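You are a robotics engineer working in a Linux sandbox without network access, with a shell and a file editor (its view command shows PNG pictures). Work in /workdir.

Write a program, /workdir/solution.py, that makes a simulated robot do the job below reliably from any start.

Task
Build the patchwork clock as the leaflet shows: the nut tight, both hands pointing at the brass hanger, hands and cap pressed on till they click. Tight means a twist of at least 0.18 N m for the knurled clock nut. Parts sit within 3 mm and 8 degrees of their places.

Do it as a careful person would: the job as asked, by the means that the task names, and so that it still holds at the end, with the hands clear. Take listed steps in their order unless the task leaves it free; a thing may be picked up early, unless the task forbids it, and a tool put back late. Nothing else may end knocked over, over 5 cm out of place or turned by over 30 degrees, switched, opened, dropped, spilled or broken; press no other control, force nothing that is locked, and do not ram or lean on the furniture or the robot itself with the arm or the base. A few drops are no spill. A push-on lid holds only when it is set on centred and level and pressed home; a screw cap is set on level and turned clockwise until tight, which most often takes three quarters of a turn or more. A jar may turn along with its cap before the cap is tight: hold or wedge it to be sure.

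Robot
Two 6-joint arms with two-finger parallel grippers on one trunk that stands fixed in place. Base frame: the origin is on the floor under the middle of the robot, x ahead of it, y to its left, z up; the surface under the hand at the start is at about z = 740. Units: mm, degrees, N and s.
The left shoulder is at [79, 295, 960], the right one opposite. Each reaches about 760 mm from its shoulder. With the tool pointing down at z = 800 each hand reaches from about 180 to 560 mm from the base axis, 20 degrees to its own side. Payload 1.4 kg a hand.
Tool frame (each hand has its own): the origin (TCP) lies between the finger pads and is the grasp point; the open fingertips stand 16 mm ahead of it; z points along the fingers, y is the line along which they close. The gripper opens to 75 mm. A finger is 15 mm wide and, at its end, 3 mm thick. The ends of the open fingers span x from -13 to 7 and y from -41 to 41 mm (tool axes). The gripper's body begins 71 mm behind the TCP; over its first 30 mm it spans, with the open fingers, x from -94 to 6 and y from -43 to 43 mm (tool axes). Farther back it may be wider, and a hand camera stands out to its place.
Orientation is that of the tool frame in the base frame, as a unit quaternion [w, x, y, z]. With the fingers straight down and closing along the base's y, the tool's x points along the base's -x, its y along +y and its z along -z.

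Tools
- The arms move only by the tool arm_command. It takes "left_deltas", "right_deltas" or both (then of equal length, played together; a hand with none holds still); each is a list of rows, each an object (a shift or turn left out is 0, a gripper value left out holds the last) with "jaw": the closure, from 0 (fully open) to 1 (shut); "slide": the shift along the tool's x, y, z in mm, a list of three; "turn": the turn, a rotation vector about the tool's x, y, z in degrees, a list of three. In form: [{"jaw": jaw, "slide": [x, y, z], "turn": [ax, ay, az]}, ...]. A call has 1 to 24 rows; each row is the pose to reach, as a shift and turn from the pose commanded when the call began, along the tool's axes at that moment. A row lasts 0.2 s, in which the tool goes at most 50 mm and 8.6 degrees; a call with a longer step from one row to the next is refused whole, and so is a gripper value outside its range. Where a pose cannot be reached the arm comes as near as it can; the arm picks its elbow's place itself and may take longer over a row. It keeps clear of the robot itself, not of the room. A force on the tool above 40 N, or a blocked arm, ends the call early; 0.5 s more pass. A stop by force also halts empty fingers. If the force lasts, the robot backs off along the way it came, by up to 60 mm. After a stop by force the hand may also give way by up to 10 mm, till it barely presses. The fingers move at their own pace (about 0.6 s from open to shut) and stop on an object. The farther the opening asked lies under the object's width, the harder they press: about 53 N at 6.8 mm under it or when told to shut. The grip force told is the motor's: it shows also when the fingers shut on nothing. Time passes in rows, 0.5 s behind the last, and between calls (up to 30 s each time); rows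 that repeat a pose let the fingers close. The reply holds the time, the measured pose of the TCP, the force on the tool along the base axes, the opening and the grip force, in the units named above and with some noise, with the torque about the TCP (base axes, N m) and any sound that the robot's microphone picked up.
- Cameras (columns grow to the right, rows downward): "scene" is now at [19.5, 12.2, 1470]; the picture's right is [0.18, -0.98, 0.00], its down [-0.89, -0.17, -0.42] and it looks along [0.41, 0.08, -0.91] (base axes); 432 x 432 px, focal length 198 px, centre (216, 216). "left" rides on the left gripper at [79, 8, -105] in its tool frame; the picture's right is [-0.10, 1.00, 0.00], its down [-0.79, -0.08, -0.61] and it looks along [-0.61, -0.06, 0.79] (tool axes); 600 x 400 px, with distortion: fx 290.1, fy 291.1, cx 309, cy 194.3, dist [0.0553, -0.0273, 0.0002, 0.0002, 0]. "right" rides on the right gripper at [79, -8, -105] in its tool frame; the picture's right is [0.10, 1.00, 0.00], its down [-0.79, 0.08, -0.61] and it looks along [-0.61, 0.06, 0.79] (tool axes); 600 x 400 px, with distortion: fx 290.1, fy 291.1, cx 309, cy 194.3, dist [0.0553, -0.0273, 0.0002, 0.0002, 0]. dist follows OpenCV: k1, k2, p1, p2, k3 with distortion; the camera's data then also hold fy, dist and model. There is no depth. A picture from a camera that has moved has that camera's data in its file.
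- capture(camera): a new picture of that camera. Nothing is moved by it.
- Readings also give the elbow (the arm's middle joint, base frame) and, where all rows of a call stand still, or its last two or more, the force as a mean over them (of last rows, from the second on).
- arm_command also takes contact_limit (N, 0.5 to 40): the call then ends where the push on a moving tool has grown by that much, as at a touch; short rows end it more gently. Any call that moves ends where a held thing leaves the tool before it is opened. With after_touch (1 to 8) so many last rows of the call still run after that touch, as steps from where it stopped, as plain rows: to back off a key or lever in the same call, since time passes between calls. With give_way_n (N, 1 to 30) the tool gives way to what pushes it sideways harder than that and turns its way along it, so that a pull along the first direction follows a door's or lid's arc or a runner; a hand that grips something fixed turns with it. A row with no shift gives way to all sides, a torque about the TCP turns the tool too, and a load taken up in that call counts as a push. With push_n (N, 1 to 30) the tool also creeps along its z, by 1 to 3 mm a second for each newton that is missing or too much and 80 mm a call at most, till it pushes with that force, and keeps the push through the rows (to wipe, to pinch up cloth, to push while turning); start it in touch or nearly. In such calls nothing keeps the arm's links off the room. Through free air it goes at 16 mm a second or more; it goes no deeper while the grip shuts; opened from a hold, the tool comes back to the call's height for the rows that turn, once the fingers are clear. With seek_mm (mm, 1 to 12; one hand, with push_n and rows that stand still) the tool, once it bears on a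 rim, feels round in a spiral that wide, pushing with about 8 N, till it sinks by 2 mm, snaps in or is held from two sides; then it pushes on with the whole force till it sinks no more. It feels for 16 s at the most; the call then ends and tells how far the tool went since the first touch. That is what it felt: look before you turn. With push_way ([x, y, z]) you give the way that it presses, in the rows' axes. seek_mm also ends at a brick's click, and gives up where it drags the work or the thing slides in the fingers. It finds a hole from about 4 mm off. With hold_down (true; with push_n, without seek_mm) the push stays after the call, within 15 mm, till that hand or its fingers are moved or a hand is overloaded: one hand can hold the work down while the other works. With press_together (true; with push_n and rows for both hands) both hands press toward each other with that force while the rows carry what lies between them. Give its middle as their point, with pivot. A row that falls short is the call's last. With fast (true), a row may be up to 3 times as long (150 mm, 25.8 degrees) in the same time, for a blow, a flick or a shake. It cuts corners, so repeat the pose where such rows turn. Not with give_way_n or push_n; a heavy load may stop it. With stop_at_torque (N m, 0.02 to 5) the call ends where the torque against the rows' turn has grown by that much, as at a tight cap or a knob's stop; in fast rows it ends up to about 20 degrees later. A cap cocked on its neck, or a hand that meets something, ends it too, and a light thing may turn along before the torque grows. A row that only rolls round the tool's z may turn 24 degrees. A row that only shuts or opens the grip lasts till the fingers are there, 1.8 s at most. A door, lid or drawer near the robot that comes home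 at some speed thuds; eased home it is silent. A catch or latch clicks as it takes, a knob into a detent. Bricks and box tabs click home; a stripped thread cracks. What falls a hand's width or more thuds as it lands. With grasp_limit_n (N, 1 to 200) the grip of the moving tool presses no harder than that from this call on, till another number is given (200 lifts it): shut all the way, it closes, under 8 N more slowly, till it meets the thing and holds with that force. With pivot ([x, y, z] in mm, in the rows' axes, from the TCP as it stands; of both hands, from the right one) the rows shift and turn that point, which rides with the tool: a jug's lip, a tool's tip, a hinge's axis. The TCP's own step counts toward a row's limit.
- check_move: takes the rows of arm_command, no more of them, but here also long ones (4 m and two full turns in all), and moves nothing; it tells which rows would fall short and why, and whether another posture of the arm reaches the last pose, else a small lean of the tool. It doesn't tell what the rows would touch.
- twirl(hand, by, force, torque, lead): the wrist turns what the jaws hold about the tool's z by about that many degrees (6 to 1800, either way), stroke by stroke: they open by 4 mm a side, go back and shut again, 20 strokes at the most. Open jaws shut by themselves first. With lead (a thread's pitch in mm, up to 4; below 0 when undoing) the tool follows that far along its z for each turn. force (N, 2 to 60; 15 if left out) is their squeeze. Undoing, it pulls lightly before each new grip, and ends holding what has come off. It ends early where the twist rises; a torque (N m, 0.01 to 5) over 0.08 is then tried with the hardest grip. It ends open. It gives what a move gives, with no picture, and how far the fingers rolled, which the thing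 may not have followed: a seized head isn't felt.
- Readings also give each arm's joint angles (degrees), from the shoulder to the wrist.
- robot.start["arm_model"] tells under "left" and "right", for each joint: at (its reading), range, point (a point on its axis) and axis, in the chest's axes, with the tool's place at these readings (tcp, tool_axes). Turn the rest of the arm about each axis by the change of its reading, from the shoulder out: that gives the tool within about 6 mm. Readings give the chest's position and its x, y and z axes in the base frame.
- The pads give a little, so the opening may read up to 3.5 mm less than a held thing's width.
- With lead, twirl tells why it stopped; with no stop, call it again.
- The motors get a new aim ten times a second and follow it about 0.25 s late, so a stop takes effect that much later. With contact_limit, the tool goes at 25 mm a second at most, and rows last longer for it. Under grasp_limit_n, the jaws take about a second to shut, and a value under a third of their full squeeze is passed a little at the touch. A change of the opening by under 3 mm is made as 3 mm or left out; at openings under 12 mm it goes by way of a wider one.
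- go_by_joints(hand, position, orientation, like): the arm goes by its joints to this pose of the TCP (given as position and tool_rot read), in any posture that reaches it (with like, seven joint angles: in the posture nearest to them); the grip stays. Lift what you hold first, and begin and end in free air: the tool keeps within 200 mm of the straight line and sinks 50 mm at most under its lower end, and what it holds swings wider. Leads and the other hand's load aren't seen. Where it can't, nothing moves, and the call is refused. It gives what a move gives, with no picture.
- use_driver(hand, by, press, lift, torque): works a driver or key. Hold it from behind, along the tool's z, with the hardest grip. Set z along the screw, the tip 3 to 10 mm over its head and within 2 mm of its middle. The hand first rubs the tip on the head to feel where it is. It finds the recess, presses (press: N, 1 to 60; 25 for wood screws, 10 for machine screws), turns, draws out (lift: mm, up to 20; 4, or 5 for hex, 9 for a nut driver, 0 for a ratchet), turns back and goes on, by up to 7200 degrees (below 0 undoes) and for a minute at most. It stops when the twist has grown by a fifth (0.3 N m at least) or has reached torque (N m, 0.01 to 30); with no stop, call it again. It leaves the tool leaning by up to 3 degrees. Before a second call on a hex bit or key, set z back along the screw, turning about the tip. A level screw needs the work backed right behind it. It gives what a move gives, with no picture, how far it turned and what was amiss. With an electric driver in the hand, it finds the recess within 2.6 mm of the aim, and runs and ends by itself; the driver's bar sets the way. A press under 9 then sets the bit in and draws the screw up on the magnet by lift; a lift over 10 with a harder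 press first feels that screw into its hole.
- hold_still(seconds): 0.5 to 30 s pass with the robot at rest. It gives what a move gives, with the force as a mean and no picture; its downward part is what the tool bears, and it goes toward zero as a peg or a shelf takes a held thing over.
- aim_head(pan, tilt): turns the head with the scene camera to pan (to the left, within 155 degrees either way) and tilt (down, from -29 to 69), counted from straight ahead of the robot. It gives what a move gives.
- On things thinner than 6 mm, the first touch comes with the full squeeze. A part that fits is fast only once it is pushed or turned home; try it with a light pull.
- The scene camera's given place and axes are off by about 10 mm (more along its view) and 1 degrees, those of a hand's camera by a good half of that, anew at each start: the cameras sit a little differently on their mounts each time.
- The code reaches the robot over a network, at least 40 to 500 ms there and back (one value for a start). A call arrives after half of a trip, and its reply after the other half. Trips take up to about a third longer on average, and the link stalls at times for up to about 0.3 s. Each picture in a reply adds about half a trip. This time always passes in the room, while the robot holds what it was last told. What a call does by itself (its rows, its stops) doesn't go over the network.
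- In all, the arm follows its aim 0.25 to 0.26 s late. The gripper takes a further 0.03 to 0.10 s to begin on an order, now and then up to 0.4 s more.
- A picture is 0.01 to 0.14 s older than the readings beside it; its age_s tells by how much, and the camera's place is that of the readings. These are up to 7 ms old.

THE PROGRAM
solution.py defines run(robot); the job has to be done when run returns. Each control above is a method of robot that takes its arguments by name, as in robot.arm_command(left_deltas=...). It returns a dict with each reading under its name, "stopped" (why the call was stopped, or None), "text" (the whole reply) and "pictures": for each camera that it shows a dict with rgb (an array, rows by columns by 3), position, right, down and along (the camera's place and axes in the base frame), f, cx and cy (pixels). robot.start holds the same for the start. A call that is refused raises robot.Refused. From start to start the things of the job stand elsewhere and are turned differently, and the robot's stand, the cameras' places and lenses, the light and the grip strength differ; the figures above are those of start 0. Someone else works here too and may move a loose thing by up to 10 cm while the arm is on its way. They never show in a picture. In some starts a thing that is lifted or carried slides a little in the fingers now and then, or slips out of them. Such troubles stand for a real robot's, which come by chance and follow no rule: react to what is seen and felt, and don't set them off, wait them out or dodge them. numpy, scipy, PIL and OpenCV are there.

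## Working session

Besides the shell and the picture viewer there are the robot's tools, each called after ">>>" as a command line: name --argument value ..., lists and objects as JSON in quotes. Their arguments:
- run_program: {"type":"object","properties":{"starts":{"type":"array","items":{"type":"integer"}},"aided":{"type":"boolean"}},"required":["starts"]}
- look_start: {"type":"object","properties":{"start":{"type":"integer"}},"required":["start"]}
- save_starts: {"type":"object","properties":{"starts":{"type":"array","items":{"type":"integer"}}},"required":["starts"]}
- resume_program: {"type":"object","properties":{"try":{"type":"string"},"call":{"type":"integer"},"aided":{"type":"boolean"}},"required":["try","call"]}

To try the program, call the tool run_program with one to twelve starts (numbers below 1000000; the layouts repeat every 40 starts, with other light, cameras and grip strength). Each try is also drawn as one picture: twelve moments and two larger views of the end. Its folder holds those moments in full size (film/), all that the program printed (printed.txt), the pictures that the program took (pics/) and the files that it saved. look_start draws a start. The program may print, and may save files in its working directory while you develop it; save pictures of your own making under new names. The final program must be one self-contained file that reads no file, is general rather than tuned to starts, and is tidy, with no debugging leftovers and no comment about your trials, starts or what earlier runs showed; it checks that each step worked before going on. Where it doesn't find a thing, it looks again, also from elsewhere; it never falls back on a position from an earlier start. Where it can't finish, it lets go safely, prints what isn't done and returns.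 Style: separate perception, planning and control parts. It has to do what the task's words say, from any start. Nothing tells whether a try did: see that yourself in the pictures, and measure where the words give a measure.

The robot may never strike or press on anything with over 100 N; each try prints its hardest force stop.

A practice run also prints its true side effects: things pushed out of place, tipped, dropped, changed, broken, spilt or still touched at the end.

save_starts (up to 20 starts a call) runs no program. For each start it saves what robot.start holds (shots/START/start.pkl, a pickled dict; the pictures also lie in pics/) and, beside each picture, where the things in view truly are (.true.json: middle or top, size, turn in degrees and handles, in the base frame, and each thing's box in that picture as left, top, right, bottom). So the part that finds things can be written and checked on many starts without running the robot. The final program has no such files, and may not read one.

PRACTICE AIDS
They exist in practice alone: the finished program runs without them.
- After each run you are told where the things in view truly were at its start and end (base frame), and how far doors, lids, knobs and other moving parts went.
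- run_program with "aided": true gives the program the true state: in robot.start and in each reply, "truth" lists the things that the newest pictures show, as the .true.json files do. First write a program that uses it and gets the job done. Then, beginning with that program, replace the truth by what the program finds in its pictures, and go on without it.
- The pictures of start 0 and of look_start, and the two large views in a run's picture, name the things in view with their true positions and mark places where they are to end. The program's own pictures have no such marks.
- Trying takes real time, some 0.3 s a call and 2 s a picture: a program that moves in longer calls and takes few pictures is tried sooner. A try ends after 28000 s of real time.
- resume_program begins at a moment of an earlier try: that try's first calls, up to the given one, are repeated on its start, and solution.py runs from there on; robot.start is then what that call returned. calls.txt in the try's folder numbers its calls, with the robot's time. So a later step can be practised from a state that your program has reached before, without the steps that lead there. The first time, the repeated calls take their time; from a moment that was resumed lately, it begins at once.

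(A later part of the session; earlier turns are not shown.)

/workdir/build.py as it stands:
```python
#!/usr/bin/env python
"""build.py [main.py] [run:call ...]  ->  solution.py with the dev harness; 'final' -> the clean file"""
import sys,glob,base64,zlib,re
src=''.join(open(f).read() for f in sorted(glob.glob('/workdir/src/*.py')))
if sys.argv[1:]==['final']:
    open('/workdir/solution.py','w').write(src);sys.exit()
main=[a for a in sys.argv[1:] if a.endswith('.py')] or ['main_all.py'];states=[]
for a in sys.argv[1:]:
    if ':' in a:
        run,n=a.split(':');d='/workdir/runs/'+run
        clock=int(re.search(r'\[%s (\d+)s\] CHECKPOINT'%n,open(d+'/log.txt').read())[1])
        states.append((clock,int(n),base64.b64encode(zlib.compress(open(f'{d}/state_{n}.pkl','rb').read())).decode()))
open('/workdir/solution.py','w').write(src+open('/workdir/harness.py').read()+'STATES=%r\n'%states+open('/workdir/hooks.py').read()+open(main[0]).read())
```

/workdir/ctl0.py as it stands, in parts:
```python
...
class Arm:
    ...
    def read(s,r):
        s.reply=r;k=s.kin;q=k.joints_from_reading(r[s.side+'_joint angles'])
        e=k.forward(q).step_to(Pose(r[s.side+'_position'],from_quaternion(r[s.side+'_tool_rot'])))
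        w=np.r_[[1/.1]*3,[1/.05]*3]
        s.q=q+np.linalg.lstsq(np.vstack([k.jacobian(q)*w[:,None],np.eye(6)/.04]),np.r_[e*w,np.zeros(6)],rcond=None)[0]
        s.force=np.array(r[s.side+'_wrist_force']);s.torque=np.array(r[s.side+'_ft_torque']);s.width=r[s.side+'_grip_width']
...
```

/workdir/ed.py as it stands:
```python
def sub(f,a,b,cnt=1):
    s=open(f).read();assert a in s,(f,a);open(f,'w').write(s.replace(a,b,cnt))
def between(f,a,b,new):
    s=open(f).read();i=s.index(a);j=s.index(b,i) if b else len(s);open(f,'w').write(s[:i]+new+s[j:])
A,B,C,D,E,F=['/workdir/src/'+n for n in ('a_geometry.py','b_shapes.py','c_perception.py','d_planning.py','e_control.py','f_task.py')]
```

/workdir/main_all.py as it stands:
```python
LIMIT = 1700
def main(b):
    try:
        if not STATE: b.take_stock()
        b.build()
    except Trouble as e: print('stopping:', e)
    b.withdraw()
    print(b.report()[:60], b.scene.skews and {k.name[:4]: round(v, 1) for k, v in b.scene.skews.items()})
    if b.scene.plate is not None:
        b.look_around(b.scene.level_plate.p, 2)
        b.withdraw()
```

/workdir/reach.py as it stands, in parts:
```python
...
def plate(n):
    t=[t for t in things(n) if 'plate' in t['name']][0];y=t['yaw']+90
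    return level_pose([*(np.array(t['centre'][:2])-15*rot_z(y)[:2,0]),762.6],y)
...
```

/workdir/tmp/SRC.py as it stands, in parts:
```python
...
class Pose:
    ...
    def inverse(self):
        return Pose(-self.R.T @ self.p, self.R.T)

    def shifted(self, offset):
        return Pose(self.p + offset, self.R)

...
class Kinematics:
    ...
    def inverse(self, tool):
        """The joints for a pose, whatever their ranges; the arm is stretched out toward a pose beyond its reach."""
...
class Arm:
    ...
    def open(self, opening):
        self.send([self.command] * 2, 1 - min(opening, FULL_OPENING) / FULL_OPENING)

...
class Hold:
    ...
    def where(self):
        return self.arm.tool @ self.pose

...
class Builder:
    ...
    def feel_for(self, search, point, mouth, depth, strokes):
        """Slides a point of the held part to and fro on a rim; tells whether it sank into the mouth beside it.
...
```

```bash
cd /workdir; ./build.py final; python -m pyflakes solution.py; awk 'length>124' solution.py | cut -c1-80; grep -n "STROKES\|FINGERTIP_PUSH\|pass_step\|find_rib" solution.py; sed -n '/def feel_for/,/def press_on/p' solution.py; ./build.py main_all.py
```

```text
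FREE_DROPS = {MEDALLION: 12.0, NUT: 24.7, HOUR_HAND: 31.5, MINUTE_HAND: 40.0, CA
        screened = max(PLATFORM_FRONT + 15 - np.interp(PLATFORM_HEIGHTS, [neares
        return (max(place[0] - 470, 320 - place[0], abs(place[1]) - 250, 0 if sc
        path = [self.kin.nearest(axis @ level_pose(shift * min(4 * share, 1), an
        scene.spread = np.float32([*under_hands, *(part.pose.p for part in scene
        fit = fit_part(arm.look(), kind, pose, [3, 3, kind.depth_spread, 0.3, 0.
                return self.height_held() < level + 3 and flat_distance(self.hol
    def feel_for(self, search, point, mouth, depth, strokes):
        """Slides a point of the held part to and fro on a rim; tells whether it sank into the mouth beside it.

        mouth: where on the plate that seems to be; depth: how far the part can sink there.
        """
        hold, arm, scene = self.hold, self.hold.arm, self.scene
        push, corrections = (5.5, (0, 1.5)) if hold.kind.is_petal else (7.5, (-1, 1))

        def offset():
            return scene.plate.inverse()(hold.where(point)) - mouth

        search.start = None
        for count in range(strokes + 1):
            if count:
                handy = scene.plate.R.T @ np.cross(UP, hold.where(point) - arm.kin.base)
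                shift = search.next_stroke(offset(), handy / np.linalg.norm(handy))
                arm.drag(hold.pose(point), scene.plate.R[:, :2] @ shift, search.pull)
            arm.wiggle(hold.pose(point), push)
            if offset()[2] + arm.YIELD * push < -0.7 * depth - 0.5:
                return True
            if hold.kind.is_petal:
                self.observe()
            else:
                self.sight_plate(arm.look(), near=True)
            if not -0.5 * depth < offset()[2] < 4:
                return offset()[2] < 0
            if not count:
                hold.correct_height(np.clip(-offset()[2], *corrections))
        return False

    def fit_petal(self, seat, stance):
        """Lands the held petal a little to the side of its neighbours, and feels for its rib from there."""
        hold, arm, scene = self.hold, self.hold.arm, self.scene
        held_seat = scene.level_plate.inverse() @ stance.pose
        slot = np.array([-6.8 if held_seat.tilt > 1 else 3.7, 0, 0])
        depth = RIB_HEIGHT - held_seat(slot)[2]
        mouth, search = held_seat.raised(depth), Search(0.4, 2.0)
        neighbours = [other for _, other in scene.built if flat_distance(other.p, seat.p) < 30]
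        aim = target = mouth.shifted(sum((seat.p - other.p) / 20 + 2.5 * seat.R[:, 0] for other in neighbours))
        self.travel(arm, hold.tool_for((scene.plate @ aim).raised(18)))
        for _ in range(self.LANDINGS):
            self.observe(near=False)
            arm.line(hold.tool_for(scene.plate @ aim.raised(2.5)), 4, free=False)
            arm.sink(hold.pose(slot), scene.plate(mouth(slot))[2] - 4)
            miss = scene.plate.inverse()(hold.where(slot)) - target(slot)
            if self.feel_for(search, slot, mouth(slot), depth, 5):
                break
            aim = aim.shifted(-0.6 * miss * [1, 1, 0])
            arm.rise(14)
        else:
            raise Trouble(f"the {hold.kind.name} does not go onto its rib")
        self.release(6)
        scene.built.append((hold.kind, seat))
        self.check_seat(arm, hold.kind, seat)

    def aim_at_shaft(self, stance):
        """Brings the held part to just over the tip of the shaft."""
        hold, arm, scene = self.hold, self.hold.arm, self.scene
        turn = scene.level_plate.R.T @ stance.pose.R
        self.travel(arm, hold.tool_for(scene.plate @ Pose(UP * (SHAFT_HEIGHT + 17), turn)))
        self.observe(near=False)
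        for height in (9, 3):
            arm.line(hold.tool_for(scene.plate @ Pose(UP * (SHAFT_HEIGHT + height), turn)), 3, free=height > 5)
            self.observe()

    def thread_on(self):
        """Takes the held part down over each step of the shaft that its hole fits; tells whether it got to the end."""
        kind = self.hold.kind
        clearances = {top: kind.hole - radius for radius, top in SHAFT_STEPS if radius < kind.hole}
        for _ in range(len(clearances) + 2):
            rest = self.lower(centring=self.height_held() > min(clearances) - 1)
            level = min([*clearances, FREE_DROPS[kind]], key=lambda level: abs(level - rest))
            if level not in clearances:
                self.sight_plate(self.hold.arm.look())
                return self.height_held() < level + 3 and flat_distance(self.hold.where.p, self.scene.plate(UP * rest)) < 3.5
            if not self.feel_for(Search(max(clearances[level], 0.35), 1.8), np.zeros(3), UP * level, 3.0, 10):
                break
        return False

    def lower(self, centring):
        """Takes the held part down along the shaft until it rests on something; gives its height over the plate."""
        hold, plate = self.hold, self.scene.plate
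        while True:
            here = plate.inverse()(hold.where.p)
            shift = -6 * UP - centring * here * [1, 1, 0]
            hold.arm.line(hold.arm.tool.shifted(plate.R @ shift), 1.6, free=False)
            if self.height_held() > here[2] - 1.5:
                return self.height_held()

    def fit_on_shaft(self, seat, stance):
        hold, arm, scene, kind = self.hold, self.hold.arm, self.scene, self.hold.kind
        arm.sounds = ""
        for _ in range(self.LANDINGS):
            self.aim_at_shaft(stance)
            if self.thread_on() or arm.heard_click:
                break
            arm.rise(SHAFT_HEIGHT + 12 - self.height_held())
        else:
            raise Trouble(f"the {kind.name} does not go down the shaft")
        for _ in range(3 * kind.is_hand):
            skew = wrap(hold.where.yaw - scene.plate.yaw)
            if abs(skew) < 2 or arm.heard_click:
                break
            arm.twist(hold.pose.p, -skew, 2)
            self.sight_plate(arm.look(), near=True)
        if kind is NUT:
            arm.twist(hold.pose.p, -40, 8)
        elif kind is not MEDALLION and self.push_till_click(arm, hold.pose.p, self.GRIPPED_PUSH):
            scene.fast.add(kind)
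        self.release()
        scene.built.append((kind, seat))
        self.check_seat(arm, kind, seat)

    @staticmethod
    def push_till_click(arm, point, most):
        """Presses a point of the tool down harder and harder, up to so many N; tells whether something clicked."""
        try:
            for force in range(8, most + 1, 5):
                if not arm.heard_click:
                    arm.press(point, -force * UP)
            arm.let_up(point)
        except Stopped:
            arm.get_in_step()
        return arm.heard_click
    def press_on(self, kind):
python3.13: No module named pyflakes
```

```bash
cd /workdir; cat > e3.py <<'EOF'
from ed import *
sub(F,'''            miss = scene.plate.inverse()(hold.where(slot)) - target(slot)
            if self.feel_for(search, slot, mouth(slot), depth, 5):
                break
            aim = aim.shifted(-0.6 * miss * [1, 1, 0])
''','''            if self.feel_for(search, slot, mouth(slot), depth, 5):
                break
            miss = scene.plate.inverse()(hold.where(slot)) - target(slot)
            if miss[2] > 4:
                aim = aim.shifted(-0.6 * miss * [1, 1, 0])
''')
EOF
PYTHONPATH=. python e3.py
cat > lint.py <<'EOF'
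import ast,builtins,glob,symtable,re
src=''.join(open(f).read() for f in sorted(glob.glob('/workdir/src/*.py')))
top=symtable.symtable(src,'s','exec'); G={s.get_name() for s in top.get_symbols() if s.is_assigned() or s.is_imported() or s.is_namespace()}
used=set()
def walk(t):
    for s in t.get_symbols():
        n=s.get_name()
        if s.is_global() and s.is_referenced():
            used.add(n)
            if n not in G and not hasattr(builtins,n): print('undefined',t.get_name(),n)
        if t.get_type()=='function' and s.is_local() and not s.is_referenced() and n not in('_','self') and not any(n in [x.get_name() for x in c.get_symbols()] for c in t.get_children()): print('unused local',t.get_name(),n)
    for c in t.get_children(): walk(c)
walk(top)
tree=ast.parse(src); attrs={n.attr for n in ast.walk(tree) if isinstance(n,ast.Attribute) and isinstance(n.ctx,ast.Load)}
names={n.id for n in ast.walk(tree) if isinstance(n,ast.Name) and isinstance(n.ctx,ast.Load)}
defs={n.name for n in ast.walk(tree) if isinstance(n,(ast.FunctionDef,ast.ClassDef))}|{n.attr for n in ast.walk(tree) if isinstance(n,ast.Attribute) and isinstance(n.ctx,ast.Store)}|{n.id for c in ast.walk(tree) if isinstance(c,ast.ClassDef) for a in c.body if isinstance(a,ast.Assign) for n in ast.walk(a) if isinstance(n,ast.Name) and isinstance(n.ctx,ast.Store)}
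print('unused:',sorted(n for n in G|defs if n not in names|attrs and not n.startswith('__')))
own={n.attr for n in ast.walk(tree) if isinstance(n,ast.Attribute) and isinstance(n.value,ast.Name) and n.value.id in('self','arm','scene','hold','kin','kind','search','stance','grip','view','part','plan','fit')}
print('unknown attrs:',sorted(own-defs))
for i,l in enumerate(src.splitlines()):
    if len(l)>124: print('long',len(l),l.strip()[:70])
EOF
python lint.py; ./build.py main_all.py
```

```text
unused local at pose
unused local finger_points points
unused local finger_points opening
unused local gripper_solids opening
unused local genexpr .0
unused local genexpr .0
unused local genexpr .0
unused local find_plate rib
unused local genexpr .0
unused local hanger_votes points
unused local plate_in_views built
unused local genexpr .0
unused local genexpr .0
unused local genexpr .0
unused local misfit trial
unused local fit_patches improved
unused local fit_patches views
unused local genexpr .0
unused local genexpr .0
unused local genexpr .0
unused local fit_in_views kind
unused local fit_in_views camera_noise
unused local fit_in_views spread
unused local genexpr .0
unused local genexpr .0
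unused local shows_slot y
unused local genexpr .0
unused local genexpr .0
unused local genexpr .0
unused local genexpr .0
unused local genexpr .0
unused local genexpr .0
unused local calibrate terms_of
unused local misses level
unused local misses kin
unused local solids without
unused local screens eye
unused local screens level
unused local genexpr .0
unused local genexpr .0
unused local genexpr .0
unused local alike kind
unused local offset chord
unused local genexpr .0
unused local genexpr .0
unused local genexpr .0
unused local stances scene
unused local stances kind
unused local stances poses
unused local stances grips
unused local genexpr .0
unused local genexpr .0
unused local genexpr .0
unused local genexpr .0
unused local genexpr .0
unused local genexpr .0
unused local crowded place
unused local crowded gap
unused local genexpr .0
unused local genexpr .0
unused local genexpr .0
unused local plan_slide arm
unused local plan_strokes heights
unused local plan_strokes seat
unused local plan_strokes arm
unused local genexpr .0
unused local genexpr .0
unused local air_path heights
unused local air_path cloud
unused local genexpr .0
unused local friction axes
unused local friction middles
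unused local send origin
unused local can_reach origin
unused local rise start
unused local twist push
unused local twist shift
unused local twist start
unused local twist axis
unused local genexpr .0
unused local __init__ robot
unused local sweep arm
unused local sweep shift
unused local genexpr .0
unused local lambda tool
unused local genexpr .0
unused local genexpr .0
unused local genexpr .0
unused local genexpr .0
unused local genexpr .0
unused local genexpr .0
unused local lambda q
unused local genexpr .0
unused local plate_sightings scene
unused local genexpr .0
unused local genexpr .0
unused local genexpr .0
unused: []
unknown attrs: []
long 125 FREE_DROPS = {MEDALLION: 12.0, NUT: 24.7, HOUR_HAND: 31.5, MINUTE_HAND
long 126 screened = max(PLATFORM_FRONT + 15 - np.interp(PLATFORM_HEIGHTS, [near
long 125 return (max(place[0] - 470, 320 - place[0], abs(place[1]) - 250, 0 if 
long 125 path = [self.kin.nearest(axis @ level_pose(shift * min(4 * share, 1), 
long 129 scene.spread = np.float32([*under_hands, *(part.pose.p for part in sce
long 127 fit = fit_part(arm.look(), kind, pose, [3, 3, kind.depth_spread, 0.3, 
long 125 return self.height_held() < level + 3 and flat_distance(self.hold.wher
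```

>>> run_program --starts '[1,2,3,4,5,7,8,9,10,11,12,15]' --aided true

```text
start 1: the program ran to its end; ended at 2122 s after 987 calls; force stops 0; side effects: none; picture: runs/037_start1/film.png
truly, at the start (base frame, mm): clock back plate middle [395.0, -10.0, 777.0], turned -88.0 degrees; red fabric petal middle [419.0, -387.0, 746.0], turned -46.0 degrees; yellow fabric petal middle [472.0, 415.0, 746.0], turned 127.0 degrees; green fabric petal middle [359.0, -171.0, 746.0], turned 41.0 degrees; blue fabric petal middle [515.0, 256.0, 746.0], turned 93.0 degrees; purple fabric petal middle [271.0, 368.0, 746.0], turned 167.0 degrees; pink fabric petal middle [429.0, -507.0, 746.0], turned 28.0 degrees; red fabric petal middle [363.0, 263.0, 746.0], turned -18.0 degrees; yellow fabric petal middle [534.0, -374.0, 746.0], turned 90.0 degrees; green fabric petal middle [222.0, 59.0, 746.0], turned -166.0 degrees; blue fabric petal middle [563.0, -151.0, 746.0], turned -88.0 degrees; purple fabric petal middle [487.0, -197.0, 746.0], turned -180.0 degrees; pink fabric petal middle [375.0, 176.0, 746.0], turned -58.0 degrees; centre medallion middle [496.0, 145.0, 744.0], turned 25.0 degrees; knurled clock nut middle [335.0, 333.0, 744.0], turned -125.0 degrees; short hour hand middle [285.0, -357.0, 743.0], turned 128.0 degrees
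truly, at the end (base frame, mm): clock back plate middle [367.0, -26.0, 777.0], turned -87.0 degrees; red fabric petal middle [299.0, -30.0, 770.0], turned 92.0 degrees; yellow fabric petal middle [305.0, -3.0, 770.0], turned 62.0 degrees; green fabric petal middle [323.0, 18.0, 770.0], turned 32.0 degrees; blue fabric petal middle [349.0, 27.0, 770.0], turned 2.0 degrees; purple fabric petal middle [376.0, 22.0, 770.0], turned -29.0 degrees; pink fabric petal middle [308.0, -56.0, 770.0], turned 122.0 degrees; red fabric petal middle [406.0, -23.0, 770.0], turned -89.0 degrees; yellow fabric petal middle [400.0, -51.0, 770.0], turned -119.0 degrees; green fabric petal middle [382.0, -71.0, 770.0], turned -149.0 degrees; blue fabric petal middle [355.0, -80.0, 770.0], turned -179.0 degrees; purple fabric petal middle [328.0, -74.0, 770.0], turned 152.0 degrees; pink fabric petal middle [397.0, 3.0, 770.0], turned -59.0 degrees; centre medallion middle [352.0, -26.0, 780.0], turned -67.0 degrees; knurled clock nut middle [352.0, -26.0, 788.0], turned 147.0 degrees; short hour hand middle [373.0, -25.0, 797.0], turned -87.0 degrees
the yellow petal has moved; trying again
the fingers missed their hold at the shaft; trying again
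the clock is built {'hour': 2.8, 'minu': 0.2}
calls 987 clock 2122.4 cpu 71

start 2: the program ran to its end; ended at 1951 s after 910 calls; force stops 0; side effects: none; picture: runs/037_start2/film.png
truly, at the start (base frame, mm): clock back plate middle [312.0, 87.0, 777.0], turned 87.0 degrees; red fabric petal middle [339.0, -404.0, 746.0], turned -119.0 degrees; yellow fabric petal middle [492.0, 118.0, 746.0], turned -108.0 degrees; green fabric petal middle [250.0, -95.0, 746.0], turned -158.0 degrees; blue fabric petal middle [551.0, 269.0, 746.0], turned 28.0 degrees; purple fabric petal middle [393.0, 250.0, 746.0], turned -106.0 degrees; pink fabric petal middle [551.0, -158.0, 746.0], turned 33.0 degrees; red fabric petal middle [293.0, 226.0, 746.0], turned 88.0 degrees; yellow fabric petal middle [509.0, -332.0, 746.0], turned -61.0 degrees; green fabric petal middle [401.0, 411.0, 746.0], turned -40.0 degrees; blue fabric petal middle [353.0, -122.0, 746.0], turned -100.0 degrees; purple fabric petal middle [596.0, -244.0, 746.0], turned 150.0 degrees; pink fabric petal middle [299.0, 303.0, 746.0], turned -158.0 degrees; centre medallion middle [601.0, 361.0, 744.0], turned -148.0 degrees; knurled clock nut middle [472.0, 22.0, 744.0], turned -178.0 degrees; short hour hand middle [196.0, -247.0, 743.0], turned 2.0 degrees
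truly, at the end (base frame, mm): clock back plate middle [297.0, 98.0, 777.0], turned 88.0 degrees; red fabric petal middle [259.0, 99.0, 770.0], turned 88.0 degrees; yellow fabric petal middle [358.0, 70.0, 770.0], turned -122.0 degrees; green fabric petal middle [338.0, 50.0, 770.0], turned -152.0 degrees; blue fabric petal middle [314.0, 151.0, 770.0], turned -2.0 degrees; purple fabric petal middle [341.0, 143.0, 770.0], turned -32.0 degrees; pink fabric petal middle [360.0, 123.0, 770.0], turned -62.0 degrees; red fabric petal middle [366.0, 96.0, 770.0], turned -92.0 degrees; yellow fabric petal middle [267.0, 126.0, 770.0], turned 59.0 degrees; green fabric petal middle [287.0, 145.0, 770.0], turned 28.0 degrees; blue fabric petal middle [311.0, 44.0, 770.0], turned 178.0 degrees; purple fabric petal middle [285.0, 52.0, 770.0], turned 148.0 degrees; pink fabric petal middle [266.0, 72.0, 770.0], turned 118.0 degrees; centre medallion middle [312.0, 98.0, 780.0], turned -179.0 degrees; knurled clock nut middle [312.0, 98.0, 788.0], turned 104.0 degrees; short hour hand middle [196.0, -247.0, 743.0], turned 2.0 degrees
the hour hand is no longer there; trying again
the hour hand is no longer there; trying again
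the right arm stopped: stopped in row 3 (right hand): the arm was blocked (arm near the robot's body); the commanded pose is now the measured one; trying again
the hour hand is no longer there; trying again
the hour hand is no longer there; trying again
the hour hand is no longer there; trying again
the right arm stopped: stopped in row 3 (right hand): the arm was blocked (arm near the robot's body); the commanded pose is now the measured one; trying again
the hour hand is no longer there; trying again
the hour hand is no longer there; trying again
stopping: there is no headway with the hour hand
not done: fitting the hour hand, fitting the minute hand, fi {}
calls 910 clock 1950.7 cpu 83

start 3: the program ran to its end; ended at 2375 s after 1150 calls; force stops 0; side effects: none; picture: runs/037_start3/film.png
truly, at the start (base frame, mm): clock back plate middle [505.0, 139.0, 777.0], turned -180.0 degrees; red fabric petal middle [260.0, -307.0, 746.0], turned 59.0 degrees; yellow fabric petal middle [466.0, 365.0, 746.0], turned -44.0 degrees; green fabric petal middle [573.0, -105.0, 746.0], turned 151.0 degrees; blue fabric petal middle [387.0, 511.0, 746.0], turned 49.0 degrees; purple fabric petal middle [336.0, 182.0, 746.0], turned -10.0 degrees; pink fabric petal middle [681.0, -188.0, 746.0], turned 46.0 degrees; red fabric petal middle [599.0, 415.0, 746.0], turned 165.0 degrees; yellow fabric petal middle [306.0, -27.0, 746.0], turned -32.0 degrees; green fabric petal middle [588.0, 336.0, 746.0], turned -70.0 degrees; blue fabric petal middle [520.0, -282.0, 746.0], turned 1.0 degrees; purple fabric petal middle [323.0, 89.0, 746.0], turned 38.0 degrees; pink fabric petal middle [273.0, 345.0, 746.0], turned -32.0 degrees; centre medallion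 middle [362.0, 398.0, 744.0], turned 3.0 degrees; knurled clock nut middle [494.0, 558.0, 744.0], turned -77.0 degrees; short hour hand middle [396.0, -116.0, 743.0], turned 55.0 degrees
truly, at the end (base frame, mm): clock back plate middle [438.0, 160.0, 777.0], turned -178.0 degrees; red fabric petal middle [436.0, 228.0, 770.0], turned 0.0 degrees; yellow fabric petal middle [463.0, 222.0, 770.0], turned -29.0 degrees; green fabric petal middle [393.0, 146.0, 770.0], turned 120.0 degrees; blue fabric petal middle [492.0, 177.0, 770.0], turned -90.0 degrees; purple fabric petal middle [391.0, 200.0, 770.0], turned 60.0 degrees; pink fabric petal middle [466.0, 129.0, 770.0], turned -150.0 degrees; red fabric petal middle [440.0, 121.0, 770.0], turned 180.0 degrees; yellow fabric petal middle [413.0, 127.0, 770.0], turned 150.0 degrees; green fabric petal middle [483.0, 203.0, 770.0], turned -60.0 degrees; blue fabric petal middle [384.0, 173.0, 770.0], turned 90.0 degrees; purple fabric petal middle [485.0, 150.0, 770.0], turned -120.0 degrees; pink fabric petal middle [409.0, 220.0, 770.0], turned 30.0 degrees; centre medallion middle [438.0, 175.0, 780.0], turned -13.0 degrees; knurled clock nut middle [438.0, 175.0, 788.0], turned -127.0 degrees; short hour hand middle [439.0, 154.0, 797.0], turned -177.0 degrees
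the pink petal is no longer there; trying again
something is in the way of the left hand; trying again
the clock is built {'hour': 0.9, 'minu': 0.8}
calls 1150 clock 2375.0 cpu 81

start 4: the program ran to its end; ended at 2292 s after 1079 calls; force stops 0; side effects: none; picture: runs/037_start4/film.png
truly, at the start (base frame, mm): clock back plate middle [396.0, 107.0, 777.0], turned -90.0 degrees; red fabric petal middle [371.0, -37.0, 746.0], turned -151.0 degrees; yellow fabric petal middle [364.0, 436.0, 746.0], turned 110.0 degrees; green fabric petal middle [420.0, -150.0, 746.0], turned 80.0 degrees; blue fabric petal middle [506.0, 465.0, 746.0], turned -28.0 degrees; purple fabric petal middle [525.0, 333.0, 746.0], turned -178.0 degrees; pink fabric petal middle [513.0, -44.0, 746.0], turned -47.0 degrees; red fabric petal middle [214.0, 115.0, 746.0], turned -22.0 degrees; yellow fabric petal middle [551.0, 52.0, 746.0], turned 13.0 degrees; green fabric petal middle [294.0, 353.0, 746.0], turned 99.0 degrees; blue fabric petal middle [561.0, -276.0, 746.0], turned -52.0 degrees; purple fabric petal middle [228.0, -96.0, 746.0], turned -137.0 degrees; pink fabric petal middle [562.0, 160.0, 746.0], turned 2.0 degrees; centre medallion middle [359.0, 536.0, 744.0], turned 122.0 degrees; knurled clock nut middle [364.0, 327.0, 744.0], turned 52.0 degrees; short hour hand middle [353.0, -329.0, 743.0], turned 157.0 degrees
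truly, at the end (base frame, mm): clock back plate middle [401.0, 113.0, 777.0], turned -89.0 degrees; red fabric petal middle [332.0, 112.0, 770.0], turned 89.0 degrees; yellow fabric petal middle [433.0, 87.0, 770.0], turned -121.0 degrees; green fabric petal middle [413.0, 67.0, 770.0], turned -151.0 degrees; blue fabric petal middle [385.0, 167.0, 770.0], turned -1.0 degrees; purple fabric petal middle [360.0, 66.0, 770.0], turned 149.0 degrees; pink fabric petal middle [340.0, 86.0, 770.0], turned 119.0 degrees; red fabric petal middle [440.0, 114.0, 770.0], turned -91.0 degrees; yellow fabric petal middle [339.0, 139.0, 770.0], turned 59.0 degrees; green fabric petal middle [358.0, 159.0, 770.0], turned 29.0 degrees; blue fabric petal middle [387.0, 60.0, 770.0], turned 179.0 degrees; purple fabric petal middle [412.0, 160.0, 770.0], turned -31.0 degrees; pink fabric petal middle [432.0, 140.0, 770.0], turned -61.0 degrees; centre medallion middle [386.0, 114.0, 780.0], turned 58.0 degrees; knurled clock nut middle [386.0, 113.0, 788.0], turned -21.0 degrees; short hour hand middle [406.0, 113.0, 797.0], turned -89.0 degrees
something is in the way of the left hand; trying again
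the clock is built {'minu': 0.8}
calls 1079 clock 2292.2 cpu 77

start 5: the program ran to its end; ended at 2807 s after 1236 calls; force stops 0; side effects: none; picture: runs/037_start5/film.png
truly, at the start (base frame, mm): clock back plate middle [411.0, 65.0, 777.0], turned -80.0 degrees; red fabric petal middle [440.0, -212.0, 746.0], turned -161.0 degrees; yellow fabric petal middle [589.0, 75.0, 746.0], turned -54.0 degrees; green fabric petal middle [389.0, -134.0, 746.0], turned 91.0 degrees; blue fabric petal middle [531.0, 217.0, 746.0], turned -88.0 degrees; purple fabric petal middle [473.0, 408.0, 746.0], turned 164.0 degrees; pink fabric petal middle [551.0, -100.0, 746.0], turned -16.0 degrees; red fabric petal middle [329.0, 304.0, 746.0], turned -97.0 degrees; yellow fabric petal middle [576.0, -340.0, 746.0], turned -109.0 degrees; green fabric petal middle [640.0, 218.0, 746.0], turned 142.0 degrees; blue fabric petal middle [633.0, -100.0, 746.0], turned -104.0 degrees; purple fabric petal middle [319.0, -411.0, 746.0], turned -150.0 degrees; pink fabric petal middle [646.0, 427.0, 746.0], turned 6.0 degrees; centre medallion middle [576.0, 312.0, 744.0], turned 132.0 degrees; knurled clock nut middle [618.0, 146.0, 744.0], turned -31.0 degrees; short hour hand middle [467.0, -292.0, 743.0], turned -68.0 degrees
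truly, at the end (base frame, mm): clock back plate middle [405.0, 64.0, 777.0], turned -80.0 degrees; red fabric petal middle [443.0, 71.0, 770.0], turned -82.0 degrees; yellow fabric petal middle [340.0, 80.0, 770.0], turned 68.0 degrees; green fabric petal middle [356.0, 103.0, 770.0], turned 37.0 degrees; blue fabric petal middle [381.0, 115.0, 770.0], turned 7.0 degrees; purple fabric petal middle [409.0, 112.0, 770.0], turned -22.0 degrees; pink fabric petal middle [349.0, 27.0, 770.0], turned 128.0 degrees; red fabric petal middle [338.0, 52.0, 770.0], turned 98.0 degrees; yellow fabric petal middle [441.0, 43.0, 770.0], turned -112.0 degrees; green fabric petal middle [425.0, 21.0, 770.0], turned -142.0 degrees; blue fabric petal middle [400.0, 9.0, 770.0], turned -172.0 degrees; purple fabric petal middle [372.0, 11.0, 770.0], turned 158.0 degrees; pink fabric petal middle [432.0, 96.0, 770.0], turned -52.0 degrees; centre medallion middle [391.0, 62.0, 780.0], turned -128.0 degrees; knurled clock nut middle [391.0, 62.0, 788.0], turned -107.0 degrees; short hour hand middle [411.0, 66.0, 797.0], turned -79.0 degrees
something is in the way of the left hand; trying again
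something is in the way of the left hand; trying again
stopping: there is no headway with the minute hand
not done: fitting the minute hand, fitting the cap {}
calls 1236 clock 2806.4 cpu 91

start 7: the program ran to its end; ended at 2714 s after 1268 calls; force stops 0; side effects: none; picture: runs/037_start7/film.png
truly, at the start (base frame, mm): clock back plate middle [395.0, 75.0, 777.0], turned -90.0 degrees; red fabric petal middle [364.0, 242.0, 746.0], turned 121.0 degrees; yellow fabric petal middle [265.0, 241.0, 746.0], turned 11.0 degrees; green fabric petal middle [308.0, -185.0, 746.0], turned -2.0 degrees; blue fabric petal middle [214.0, 539.0, 746.0], turned -158.0 degrees; purple fabric petal middle [196.0, 109.0, 746.0], turned 51.0 degrees; pink fabric petal middle [557.0, -175.0, 746.0], turned 39.0 degrees; red fabric petal middle [211.0, 321.0, 746.0], turned -95.0 degrees; yellow fabric petal middle [456.0, -434.0, 746.0], turned -57.0 degrees; green fabric petal middle [435.0, 480.0, 746.0], turned 29.0 degrees; blue fabric petal middle [291.0, -73.0, 746.0], turned -45.0 degrees; purple fabric petal middle [575.0, -289.0, 746.0], turned 53.0 degrees; pink fabric petal middle [255.0, 430.0, 746.0], turned -141.0 degrees; centre medallion middle [413.0, 385.0, 744.0], turned -135.0 degrees; knurled clock nut middle [319.0, 345.0, 744.0], turned -4.0 degrees; short hour hand middle [230.0, -236.0, 743.0], turned -57.0 degrees
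truly, at the end (base frame, mm): clock back plate middle [395.0, 74.0, 777.0], turned -89.0 degrees; red fabric petal middle [326.0, 73.0, 770.0], turned 89.0 degrees; yellow fabric petal middle [427.0, 48.0, 770.0], turned -121.0 degrees; green fabric petal middle [352.0, 120.0, 770.0], turned 30.0 degrees; blue fabric petal middle [381.0, 20.0, 770.0], turned 179.0 degrees; purple fabric petal middle [354.0, 27.0, 770.0], turned 149.0 degrees; pink fabric petal middle [334.0, 47.0, 770.0], turned 119.0 degrees; red fabric petal middle [434.0, 75.0, 770.0], turned -90.0 degrees; yellow fabric petal middle [333.0, 100.0, 770.0], turned 59.0 degrees; green fabric petal middle [407.0, 28.0, 770.0], turned -151.0 degrees; blue fabric petal middle [379.0, 128.0, 770.0], turned 0.0 degrees; purple fabric petal middle [406.0, 121.0, 770.0], turned -30.0 degrees; pink fabric petal middle [426.0, 102.0, 770.0], turned -61.0 degrees; centre medallion middle [380.0, 74.0, 780.0], turned -56.0 degrees; knurled clock nut middle [380.0, 74.0, 788.0], turned -75.0 degrees; short hour hand middle [400.0, 75.0, 797.0], turned -88.0 degrees
something is in the way of the right hand; trying again
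the purple petal has moved; trying again
the purple petal does not show in the fingers; trying again
the left arm stopped: stopped in row 11 (left hand): the held thing left the tool; the commanded pose is now the measured one; trying again
something is in the way of the left hand; trying again
something is in the way of the left hand; trying again
the purple petal has moved; trying again
the pink petal is no longer there; trying again
something is in the way of the left hand; trying again
the clock is built {'minu': -0.1}
calls 1268 clock 2713.9 cpu 99

start 8: the program ran to its end; ended at 2552 s after 1204 calls; force stops 0; side effects: none; picture: runs/037_start8/film.png
truly, at the start (base frame, mm): clock back plate middle [504.0, 95.0, 777.0], turned 5.0 degrees; red fabric petal middle [269.0, -3.0, 746.0], turned -69.0 degrees; yellow fabric petal middle [357.0, 328.0, 746.0], turned 91.0 degrees; green fabric petal middle [336.0, -128.0, 746.0], turned 82.0 degrees; blue fabric petal middle [470.0, 356.0, 746.0], turned 36.0 degrees; purple fabric petal middle [274.0, 259.0, 746.0], turned 45.0 degrees; pink fabric petal middle [564.0, -240.0, 746.0], turned -18.0 degrees; red fabric petal middle [589.0, 395.0, 746.0], turned -34.0 degrees; yellow fabric petal middle [489.0, -111.0, 746.0], turned 141.0 degrees; green fabric petal middle [531.0, 271.0, 746.0], turned -159.0 degrees; blue fabric petal middle [259.0, -99.0, 746.0], turned -159.0 degrees; purple fabric petal middle [345.0, 13.0, 746.0], turned 10.0 degrees; pink fabric petal middle [292.0, 465.0, 746.0], turned 2.0 degrees; centre medallion middle [303.0, 156.0, 744.0], turned 61.0 degrees; knurled clock nut middle [541.0, 479.0, 744.0], turned -166.0 degrees; short hour hand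 middle [385.0, -260.0, 743.0], turned -131.0 degrees
truly, at the end (base frame, mm): clock back plate middle [439.0, 191.0, 777.0], turned -13.0 degrees; red fabric petal middle [423.0, 124.0, 770.0], turned 165.0 degrees; yellow fabric petal middle [472.0, 215.0, 770.0], turned -45.0 degrees; green fabric petal middle [487.0, 191.0, 770.0], turned -75.0 degrees; blue fabric petal middle [488.0, 164.0, 770.0], turned -105.0 degrees; purple fabric petal middle [475.0, 139.0, 770.0], turned -135.0 degrees; pink fabric petal middle [420.0, 227.0, 770.0], turned 17.0 degrees; red fabric petal middle [448.0, 228.0, 770.0], turned -15.0 degrees; yellow fabric petal middle [399.0, 137.0, 770.0], turned 135.0 degrees; green fabric petal middle [384.0, 161.0, 770.0], turned 105.0 degrees; blue fabric petal middle [383.0, 188.0, 770.0], turned 75.0 degrees; purple fabric petal middle [396.0, 213.0, 770.0], turned 45.0 degrees; pink fabric petal middle [451.0, 125.0, 770.0], turned -165.0 degrees; centre medallion middle [436.0, 177.0, 780.0], turned 165.0 degrees; knurled clock nut middle [436.0, 176.0, 788.0], turned 147.0 degrees; short hour hand middle [441.0, 196.0, 797.0], turned -14.0 degrees
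the purple petal does not show in the fingers; trying again
something is in the way of the left hand; trying again
the clock is built {'hour': -0.7, 'minu': -0.5}
calls 1204 clock 2551.4 cpu 88

start 9: the program ran to its end; ended at 2463 s after 1173 calls; force stops 0; side effects: none; picture: runs/037_start9/film.png
truly, at the start (base frame, mm): clock back plate middle [409.0, 14.0, 777.0], turned -87.0 degrees; red fabric petal middle [475.0, -311.0, 746.0], turned -77.0 degrees; yellow fabric petal middle [568.0, 201.0, 746.0], turned 52.0 degrees; green fabric petal middle [276.0, -273.0, 746.0], turned -43.0 degrees; blue fabric petal middle [577.0, 113.0, 746.0], turned 25.0 degrees; purple fabric petal middle [381.0, 289.0, 746.0], turned 89.0 degrees; pink fabric petal middle [488.0, -428.0, 746.0], turned -49.0 degrees; red fabric petal middle [251.0, 50.0, 746.0], turned 157.0 degrees; yellow fabric petal middle [373.0, -322.0, 746.0], turned 125.0 degrees; green fabric petal middle [390.0, 166.0, 746.0], turned 19.0 degrees; blue fabric petal middle [586.0, -107.0, 746.0], turned -75.0 degrees; purple fabric petal middle [422.0, -138.0, 746.0], turned 3.0 degrees; pink fabric petal middle [282.0, 260.0, 746.0], turned -24.0 degrees; centre medallion middle [485.0, 357.0, 744.0], turned -87.0 degrees; knurled clock nut middle [623.0, 367.0, 744.0], turned 22.0 degrees; short hour hand middle [277.0, -387.0, 743.0], turned 97.0 degrees
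truly, at the end (base frame, mm): clock back plate middle [365.0, 39.0, 777.0], turned -91.0 degrees; red fabric petal middle [404.0, 38.0, 770.0], turned -93.0 degrees; yellow fabric petal middle [305.0, 67.0, 770.0], turned 59.0 degrees; green fabric petal middle [376.0, -8.0, 770.0], turned -153.0 degrees; blue fabric petal middle [351.0, 92.0, 770.0], turned -2.0 degrees; purple fabric petal middle [323.0, -7.0, 770.0], turned 148.0 degrees; pink fabric petal middle [303.0, 13.0, 770.0], turned 118.0 degrees; red fabric petal middle [297.0, 40.0, 770.0], turned 88.0 degrees; yellow fabric petal middle [397.0, 11.0, 770.0], turned -123.0 degrees; green fabric petal middle [325.0, 86.0, 770.0], turned 29.0 degrees; blue fabric petal middle [349.0, -15.0, 770.0], turned 177.0 degrees; purple fabric petal middle [378.0, 85.0, 770.0], turned -33.0 degrees; pink fabric petal middle [397.0, 65.0, 770.0], turned -63.0 degrees; centre medallion middle [351.0, 40.0, 780.0], turned -75.0 degrees; knurled clock nut middle [350.0, 39.0, 788.0], turned -69.0 degrees; short hour hand middle [371.0, 39.0, 797.0], turned -90.0 degrees
the pink petal has moved; trying again
the pink petal is out of reach; trying again
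the nut has moved; trying again
the cap has moved; trying again
something is in the way of the right hand; trying again
the clock is built {'hour': 1.2, 'minu': -0.8}
calls 1172 clock 2463.3 cpu 97

start 10: the program ran to its end; ended at 2304 s after 1101 calls; force stops 0; side effects: none; picture: runs/037_start10/film.png
truly, at the start (base frame, mm): clock back plate middle [395.0, 25.0, 777.0], turned -90.0 degrees; red fabric petal middle [225.0, -406.0, 746.0], turned -140.0 degrees; yellow fabric petal middle [351.0, 192.0, 746.0], turned 96.0 degrees; green fabric petal middle [236.0, -138.0, 746.0], turned -105.0 degrees; blue fabric petal middle [317.0, 286.0, 746.0], turned -155.0 degrees; purple fabric petal middle [302.0, 388.0, 746.0], turned -136.0 degrees; pink fabric petal middle [547.0, -245.0, 746.0], turned -105.0 degrees; red fabric petal middle [620.0, 390.0, 746.0], turned 139.0 degrees; yellow fabric petal middle [555.0, 84.0, 746.0], turned 61.0 degrees; green fabric petal middle [204.0, 30.0, 746.0], turned -174.0 degrees; blue fabric petal middle [365.0, -174.0, 746.0], turned 11.0 degrees; purple fabric petal middle [358.0, -486.0, 746.0], turned 159.0 degrees; pink fabric petal middle [214.0, 169.0, 746.0], turned 126.0 degrees; centre medallion middle [473.0, 279.0, 744.0], turned 122.0 degrees; knurled clock nut middle [480.0, 196.0, 744.0], turned -173.0 degrees; short hour hand middle [353.0, -279.0, 743.0], turned -10.0 degrees
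truly, at the end (base frame, mm): clock back plate middle [375.0, 39.0, 777.0], turned -100.0 degrees; red fabric petal middle [307.0, 51.0, 770.0], turned 78.0 degrees; yellow fabric petal middle [319.0, 76.0, 770.0], turned 48.0 degrees; green fabric petal middle [379.0, -9.0, 770.0], turned -162.0 degrees; blue fabric petal middle [351.0, -11.0, 770.0], turned 168.0 degrees; purple fabric petal middle [326.0, 1.0, 770.0], turned 138.0 degrees; pink fabric petal middle [310.0, 23.0, 770.0], turned 108.0 degrees; red fabric petal middle [413.0, 33.0, 770.0], turned -102.0 degrees; yellow fabric petal middle [402.0, 7.0, 770.0], turned -132.0 degrees; green fabric petal middle [342.0, 92.0, 770.0], turned 20.0 degrees; blue fabric petal middle [370.0, 95.0, 770.0], turned -10.0 degrees; purple fabric petal middle [395.0, 83.0, 770.0], turned -41.0 degrees; pink fabric petal middle [411.0, 60.0, 770.0], turned -71.0 degrees; centre medallion middle [361.0, 42.0, 780.0], turned -157.0 degrees; knurled clock nut middle [360.0, 42.0, 788.0], turned 112.0 degrees; short hour hand middle [381.0, 38.0, 797.0], turned -99.0 degrees
the yellow petal has moved; trying again
something is in the way of the left hand; trying again
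the clock is built {'hour': 0.9, 'minu': -1.0}
calls 1101 clock 2303.7 cpu 83

start 11: the program ran to its end; ended at 2458 s after 1147 calls; force stops 0; side effects: none; picture: runs/037_start11/film.png
truly, at the start (base frame, mm): clock back plate middle [395.0, 75.0, 777.0], turned -90.0 degrees; red fabric petal middle [466.0, -96.0, 746.0], turned -93.0 degrees; yellow fabric petal middle [409.0, 259.0, 746.0], turned -41.0 degrees; green fabric petal middle [256.0, -383.0, 746.0], turned 151.0 degrees; blue fabric petal middle [237.0, 198.0, 746.0], turned 87.0 degrees; purple fabric petal middle [384.0, 342.0, 746.0], turned -170.0 degrees; pink fabric petal middle [562.0, 213.0, 746.0], turned -19.0 degrees; red fabric petal middle [209.0, 406.0, 746.0], turned 178.0 degrees; yellow fabric petal middle [468.0, -179.0, 746.0], turned -83.0 degrees; green fabric petal middle [460.0, 510.0, 746.0], turned 154.0 degrees; blue fabric petal middle [237.0, 70.0, 746.0], turned 31.0 degrees; purple fabric petal middle [286.0, -73.0, 746.0], turned 129.0 degrees; pink fabric petal middle [465.0, 428.0, 746.0], turned 173.0 degrees; centre medallion middle [286.0, 465.0, 744.0], turned 69.0 degrees; knurled clock nut middle [550.0, 422.0, 744.0], turned -139.0 degrees; short hour hand middle [242.0, -213.0, 743.0], turned 30.0 degrees
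truly, at the end (base frame, mm): clock back plate middle [392.0, 77.0, 777.0], turned -88.0 degrees; red fabric petal middle [431.0, 78.0, 770.0], turned -88.0 degrees; yellow fabric petal middle [425.0, 51.0, 770.0], turned -120.0 degrees; green fabric petal middle [406.0, 31.0, 770.0], turned -150.0 degrees; blue fabric petal middle [379.0, 22.0, 770.0], turned -180.0 degrees; purple fabric petal middle [352.0, 28.0, 770.0], turned 150.0 degrees; pink fabric petal middle [422.0, 105.0, 770.0], turned -59.0 degrees; red fabric petal middle [324.0, 74.0, 770.0], turned 90.0 degrees; yellow fabric petal middle [330.0, 101.0, 770.0], turned 60.0 degrees; green fabric petal middle [349.0, 121.0, 770.0], turned 30.0 degrees; blue fabric petal middle [375.0, 130.0, 770.0], turned 1.0 degrees; purple fabric petal middle [402.0, 123.0, 770.0], turned -29.0 degrees; pink fabric petal middle [332.0, 47.0, 770.0], turned 120.0 degrees; centre medallion middle [378.0, 77.0, 780.0], turned -153.0 degrees; knurled clock nut middle [377.0, 76.0, 788.0], turned 151.0 degrees; short hour hand middle [398.0, 77.0, 797.0], turned -87.0 degrees
the yellow petal has moved; trying again
the blue petal does not show in the fingers; trying again
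something is in the way of the left hand; trying again
the clock is built {'minu': 0.8}
calls 1147 clock 2457.9 cpu 86

start 12: the program ran to its end; ended at 3414 s after 1531 calls; force stops 0; side effects: none; picture: runs/037_start12/film.png
truly, at the start (base frame, mm): clock back plate middle [480.0, 155.0, 777.0], turned -96.0 degrees; red fabric petal middle [509.0, -356.0, 746.0], turned 21.0 degrees; yellow fabric petal middle [649.0, 287.0, 746.0], turned 44.0 degrees; green fabric petal middle [337.0, -32.0, 746.0], turned -92.0 degrees; blue fabric petal middle [539.0, 355.0, 746.0], turned 145.0 degrees; purple fabric petal middle [435.0, 372.0, 746.0], turned -79.0 degrees; pink fabric petal middle [507.0, -68.0, 746.0], turned 107.0 degrees; red fabric petal middle [395.0, 548.0, 746.0], turned -29.0 degrees; yellow fabric petal middle [606.0, -31.0, 746.0], turned -119.0 degrees; green fabric petal middle [503.0, 547.0, 746.0], turned -168.0 degrees; blue fabric petal middle [658.0, 63.0, 746.0], turned -6.0 degrees; purple fabric petal middle [306.0, 174.0, 746.0], turned -16.0 degrees; pink fabric petal middle [325.0, 371.0, 746.0], turned -111.0 degrees; centre medallion middle [535.0, 465.0, 744.0], turned 80.0 degrees; knurled clock nut middle [592.0, 536.0, 744.0], turned -56.0 degrees; short hour hand middle [383.0, -219.0, 743.0], turned 111.0 degrees
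truly, at the end (base frame, mm): clock back plate middle [447.0, 172.0, 777.0], turned -84.0 degrees; red fabric petal middle [379.0, 165.0, 770.0], turned 95.0 degrees; yellow fabric petal middle [383.0, 192.0, 770.0], turned 65.0 degrees; green fabric petal middle [400.0, 214.0, 770.0], turned 35.0 degrees; blue fabric petal middle [438.0, 118.0, 770.0], turned -175.0 degrees; purple fabric petal middle [411.0, 122.0, 770.0], turned 155.0 degrees; pink fabric petal middle [475.0, 202.0, 770.0], turned -55.0 degrees; red fabric petal middle [485.0, 177.0, 770.0], turned -85.0 degrees; yellow fabric petal middle [481.0, 150.0, 770.0], turned -115.0 degrees; green fabric petal middle [464.0, 128.0, 770.0], turned -145.0 degrees; blue fabric petal middle [426.0, 224.0, 770.0], turned 5.0 degrees; purple fabric petal middle [453.0, 219.0, 770.0], turned -25.0 degrees; pink fabric petal middle [389.0, 139.0, 770.0], turned 125.0 degrees; centre medallion middle [432.0, 171.0, 780.0], turned 127.0 degrees; knurled clock nut middle [432.0, 171.0, 788.0], turned -151.0 degrees; short hour hand middle [452.0, 174.0, 797.0], turned -82.0 degrees
something is in the way of the left hand; trying again
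the fingers missed the blue petal; trying again
the pink petal is no longer there; trying again
the pink petal does not go onto its rib; trying again
the pink petal is no longer there; trying again
something is in the way of the right hand; trying again
the pink petal is no longer there; trying again
the left arm stopped: stopped in row 9 (left hand): the held thing left the tool; the commanded pose is now the measured one; trying again
something is in the way of the left hand; trying again
the clock is built {'minu': 6.0}
calls 1531 clock 3413.4 cpu 131

start 15: the program ran to its end; ended at 1018 s after 526 calls; force stops 0; side effects: none; picture: runs/037_start15/film.png
truly, at the start (base frame, mm): clock back plate middle [545.0, 125.0, 777.0], turned -90.0 degrees; red fabric petal middle [536.0, -337.0, 746.0], turned 44.0 degrees; green fabric petal middle [444.0, -274.0, 746.0], turned 56.0 degrees; blue fabric petal middle [564.0, 330.0, 746.0], turned 125.0 degrees; purple fabric petal middle [355.0, 98.0, 746.0], turned 15.0 degrees; pink fabric petal middle [524.0, -72.0, 746.0], turned -107.0 degrees; red fabric petal middle [510.0, 504.0, 746.0], turned -142.0 degrees; yellow fabric petal middle [695.0, -25.0, 746.0], turned 113.0 degrees; green fabric petal middle [451.0, 291.0, 746.0], turned -123.0 degrees; blue fabric petal middle [591.0, -147.0, 746.0], turned -59.0 degrees; purple fabric petal middle [367.0, -8.0, 746.0], turned -102.0 degrees; pink fabric petal middle [692.0, 317.0, 746.0], turned 155.0 degrees; centre medallion middle [351.0, 392.0, 744.0], turned 86.0 degrees; knurled clock nut middle [372.0, 201.0, 744.0], turned -2.0 degrees; short hour hand middle [388.0, -98.0, 743.0], turned 160.0 degrees; long minute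 hand middle [513.0, -220.0, 743.0], turned 7.0 degrees
truly, at the end (base frame, mm): clock back plate middle [501.0, 158.0, 777.0], turned -85.0 degrees; red fabric petal middle [305.0, -137.0, 746.0], turned -49.0 degrees; yellow fabric petal middle [499.0, 426.0, 746.0], turned -74.0 degrees; green fabric petal middle [444.0, -274.0, 746.0], turned 56.0 degrees; blue fabric petal middle [564.0, 330.0, 746.0], turned 125.0 degrees; purple fabric petal middle [355.0, 98.0, 746.0], turned 15.0 degrees; pink fabric petal middle [524.0, -72.0, 746.0], turned -107.0 degrees; red fabric petal middle [510.0, 504.0, 746.0], turned -142.0 degrees; yellow fabric petal middle [695.0, -25.0, 746.0], turned 113.0 degrees; green fabric petal middle [451.0, 291.0, 746.0], turned -123.0 degrees; blue fabric petal middle [591.0, -147.0, 746.0], turned -59.0 degrees; purple fabric petal middle [367.0, -8.0, 746.0], turned -102.0 degrees; pink fabric petal middle [692.0, 317.0, 746.0], turned 155.0 degrees; centre medallion middle [351.0, 392.0, 744.0], turned 86.0 degrees; knurled clock nut middle [372.0, 201.0, 744.0], turned -2.0 degrees; short hour hand middle [388.0, -98.0, 743.0], turned 160.0 degrees
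stopping: there is no headway with the red petal
not done: fitting the red petal, fitting the yellow petal, f {}
calls 526 clock 1017.5 cpu 53
```

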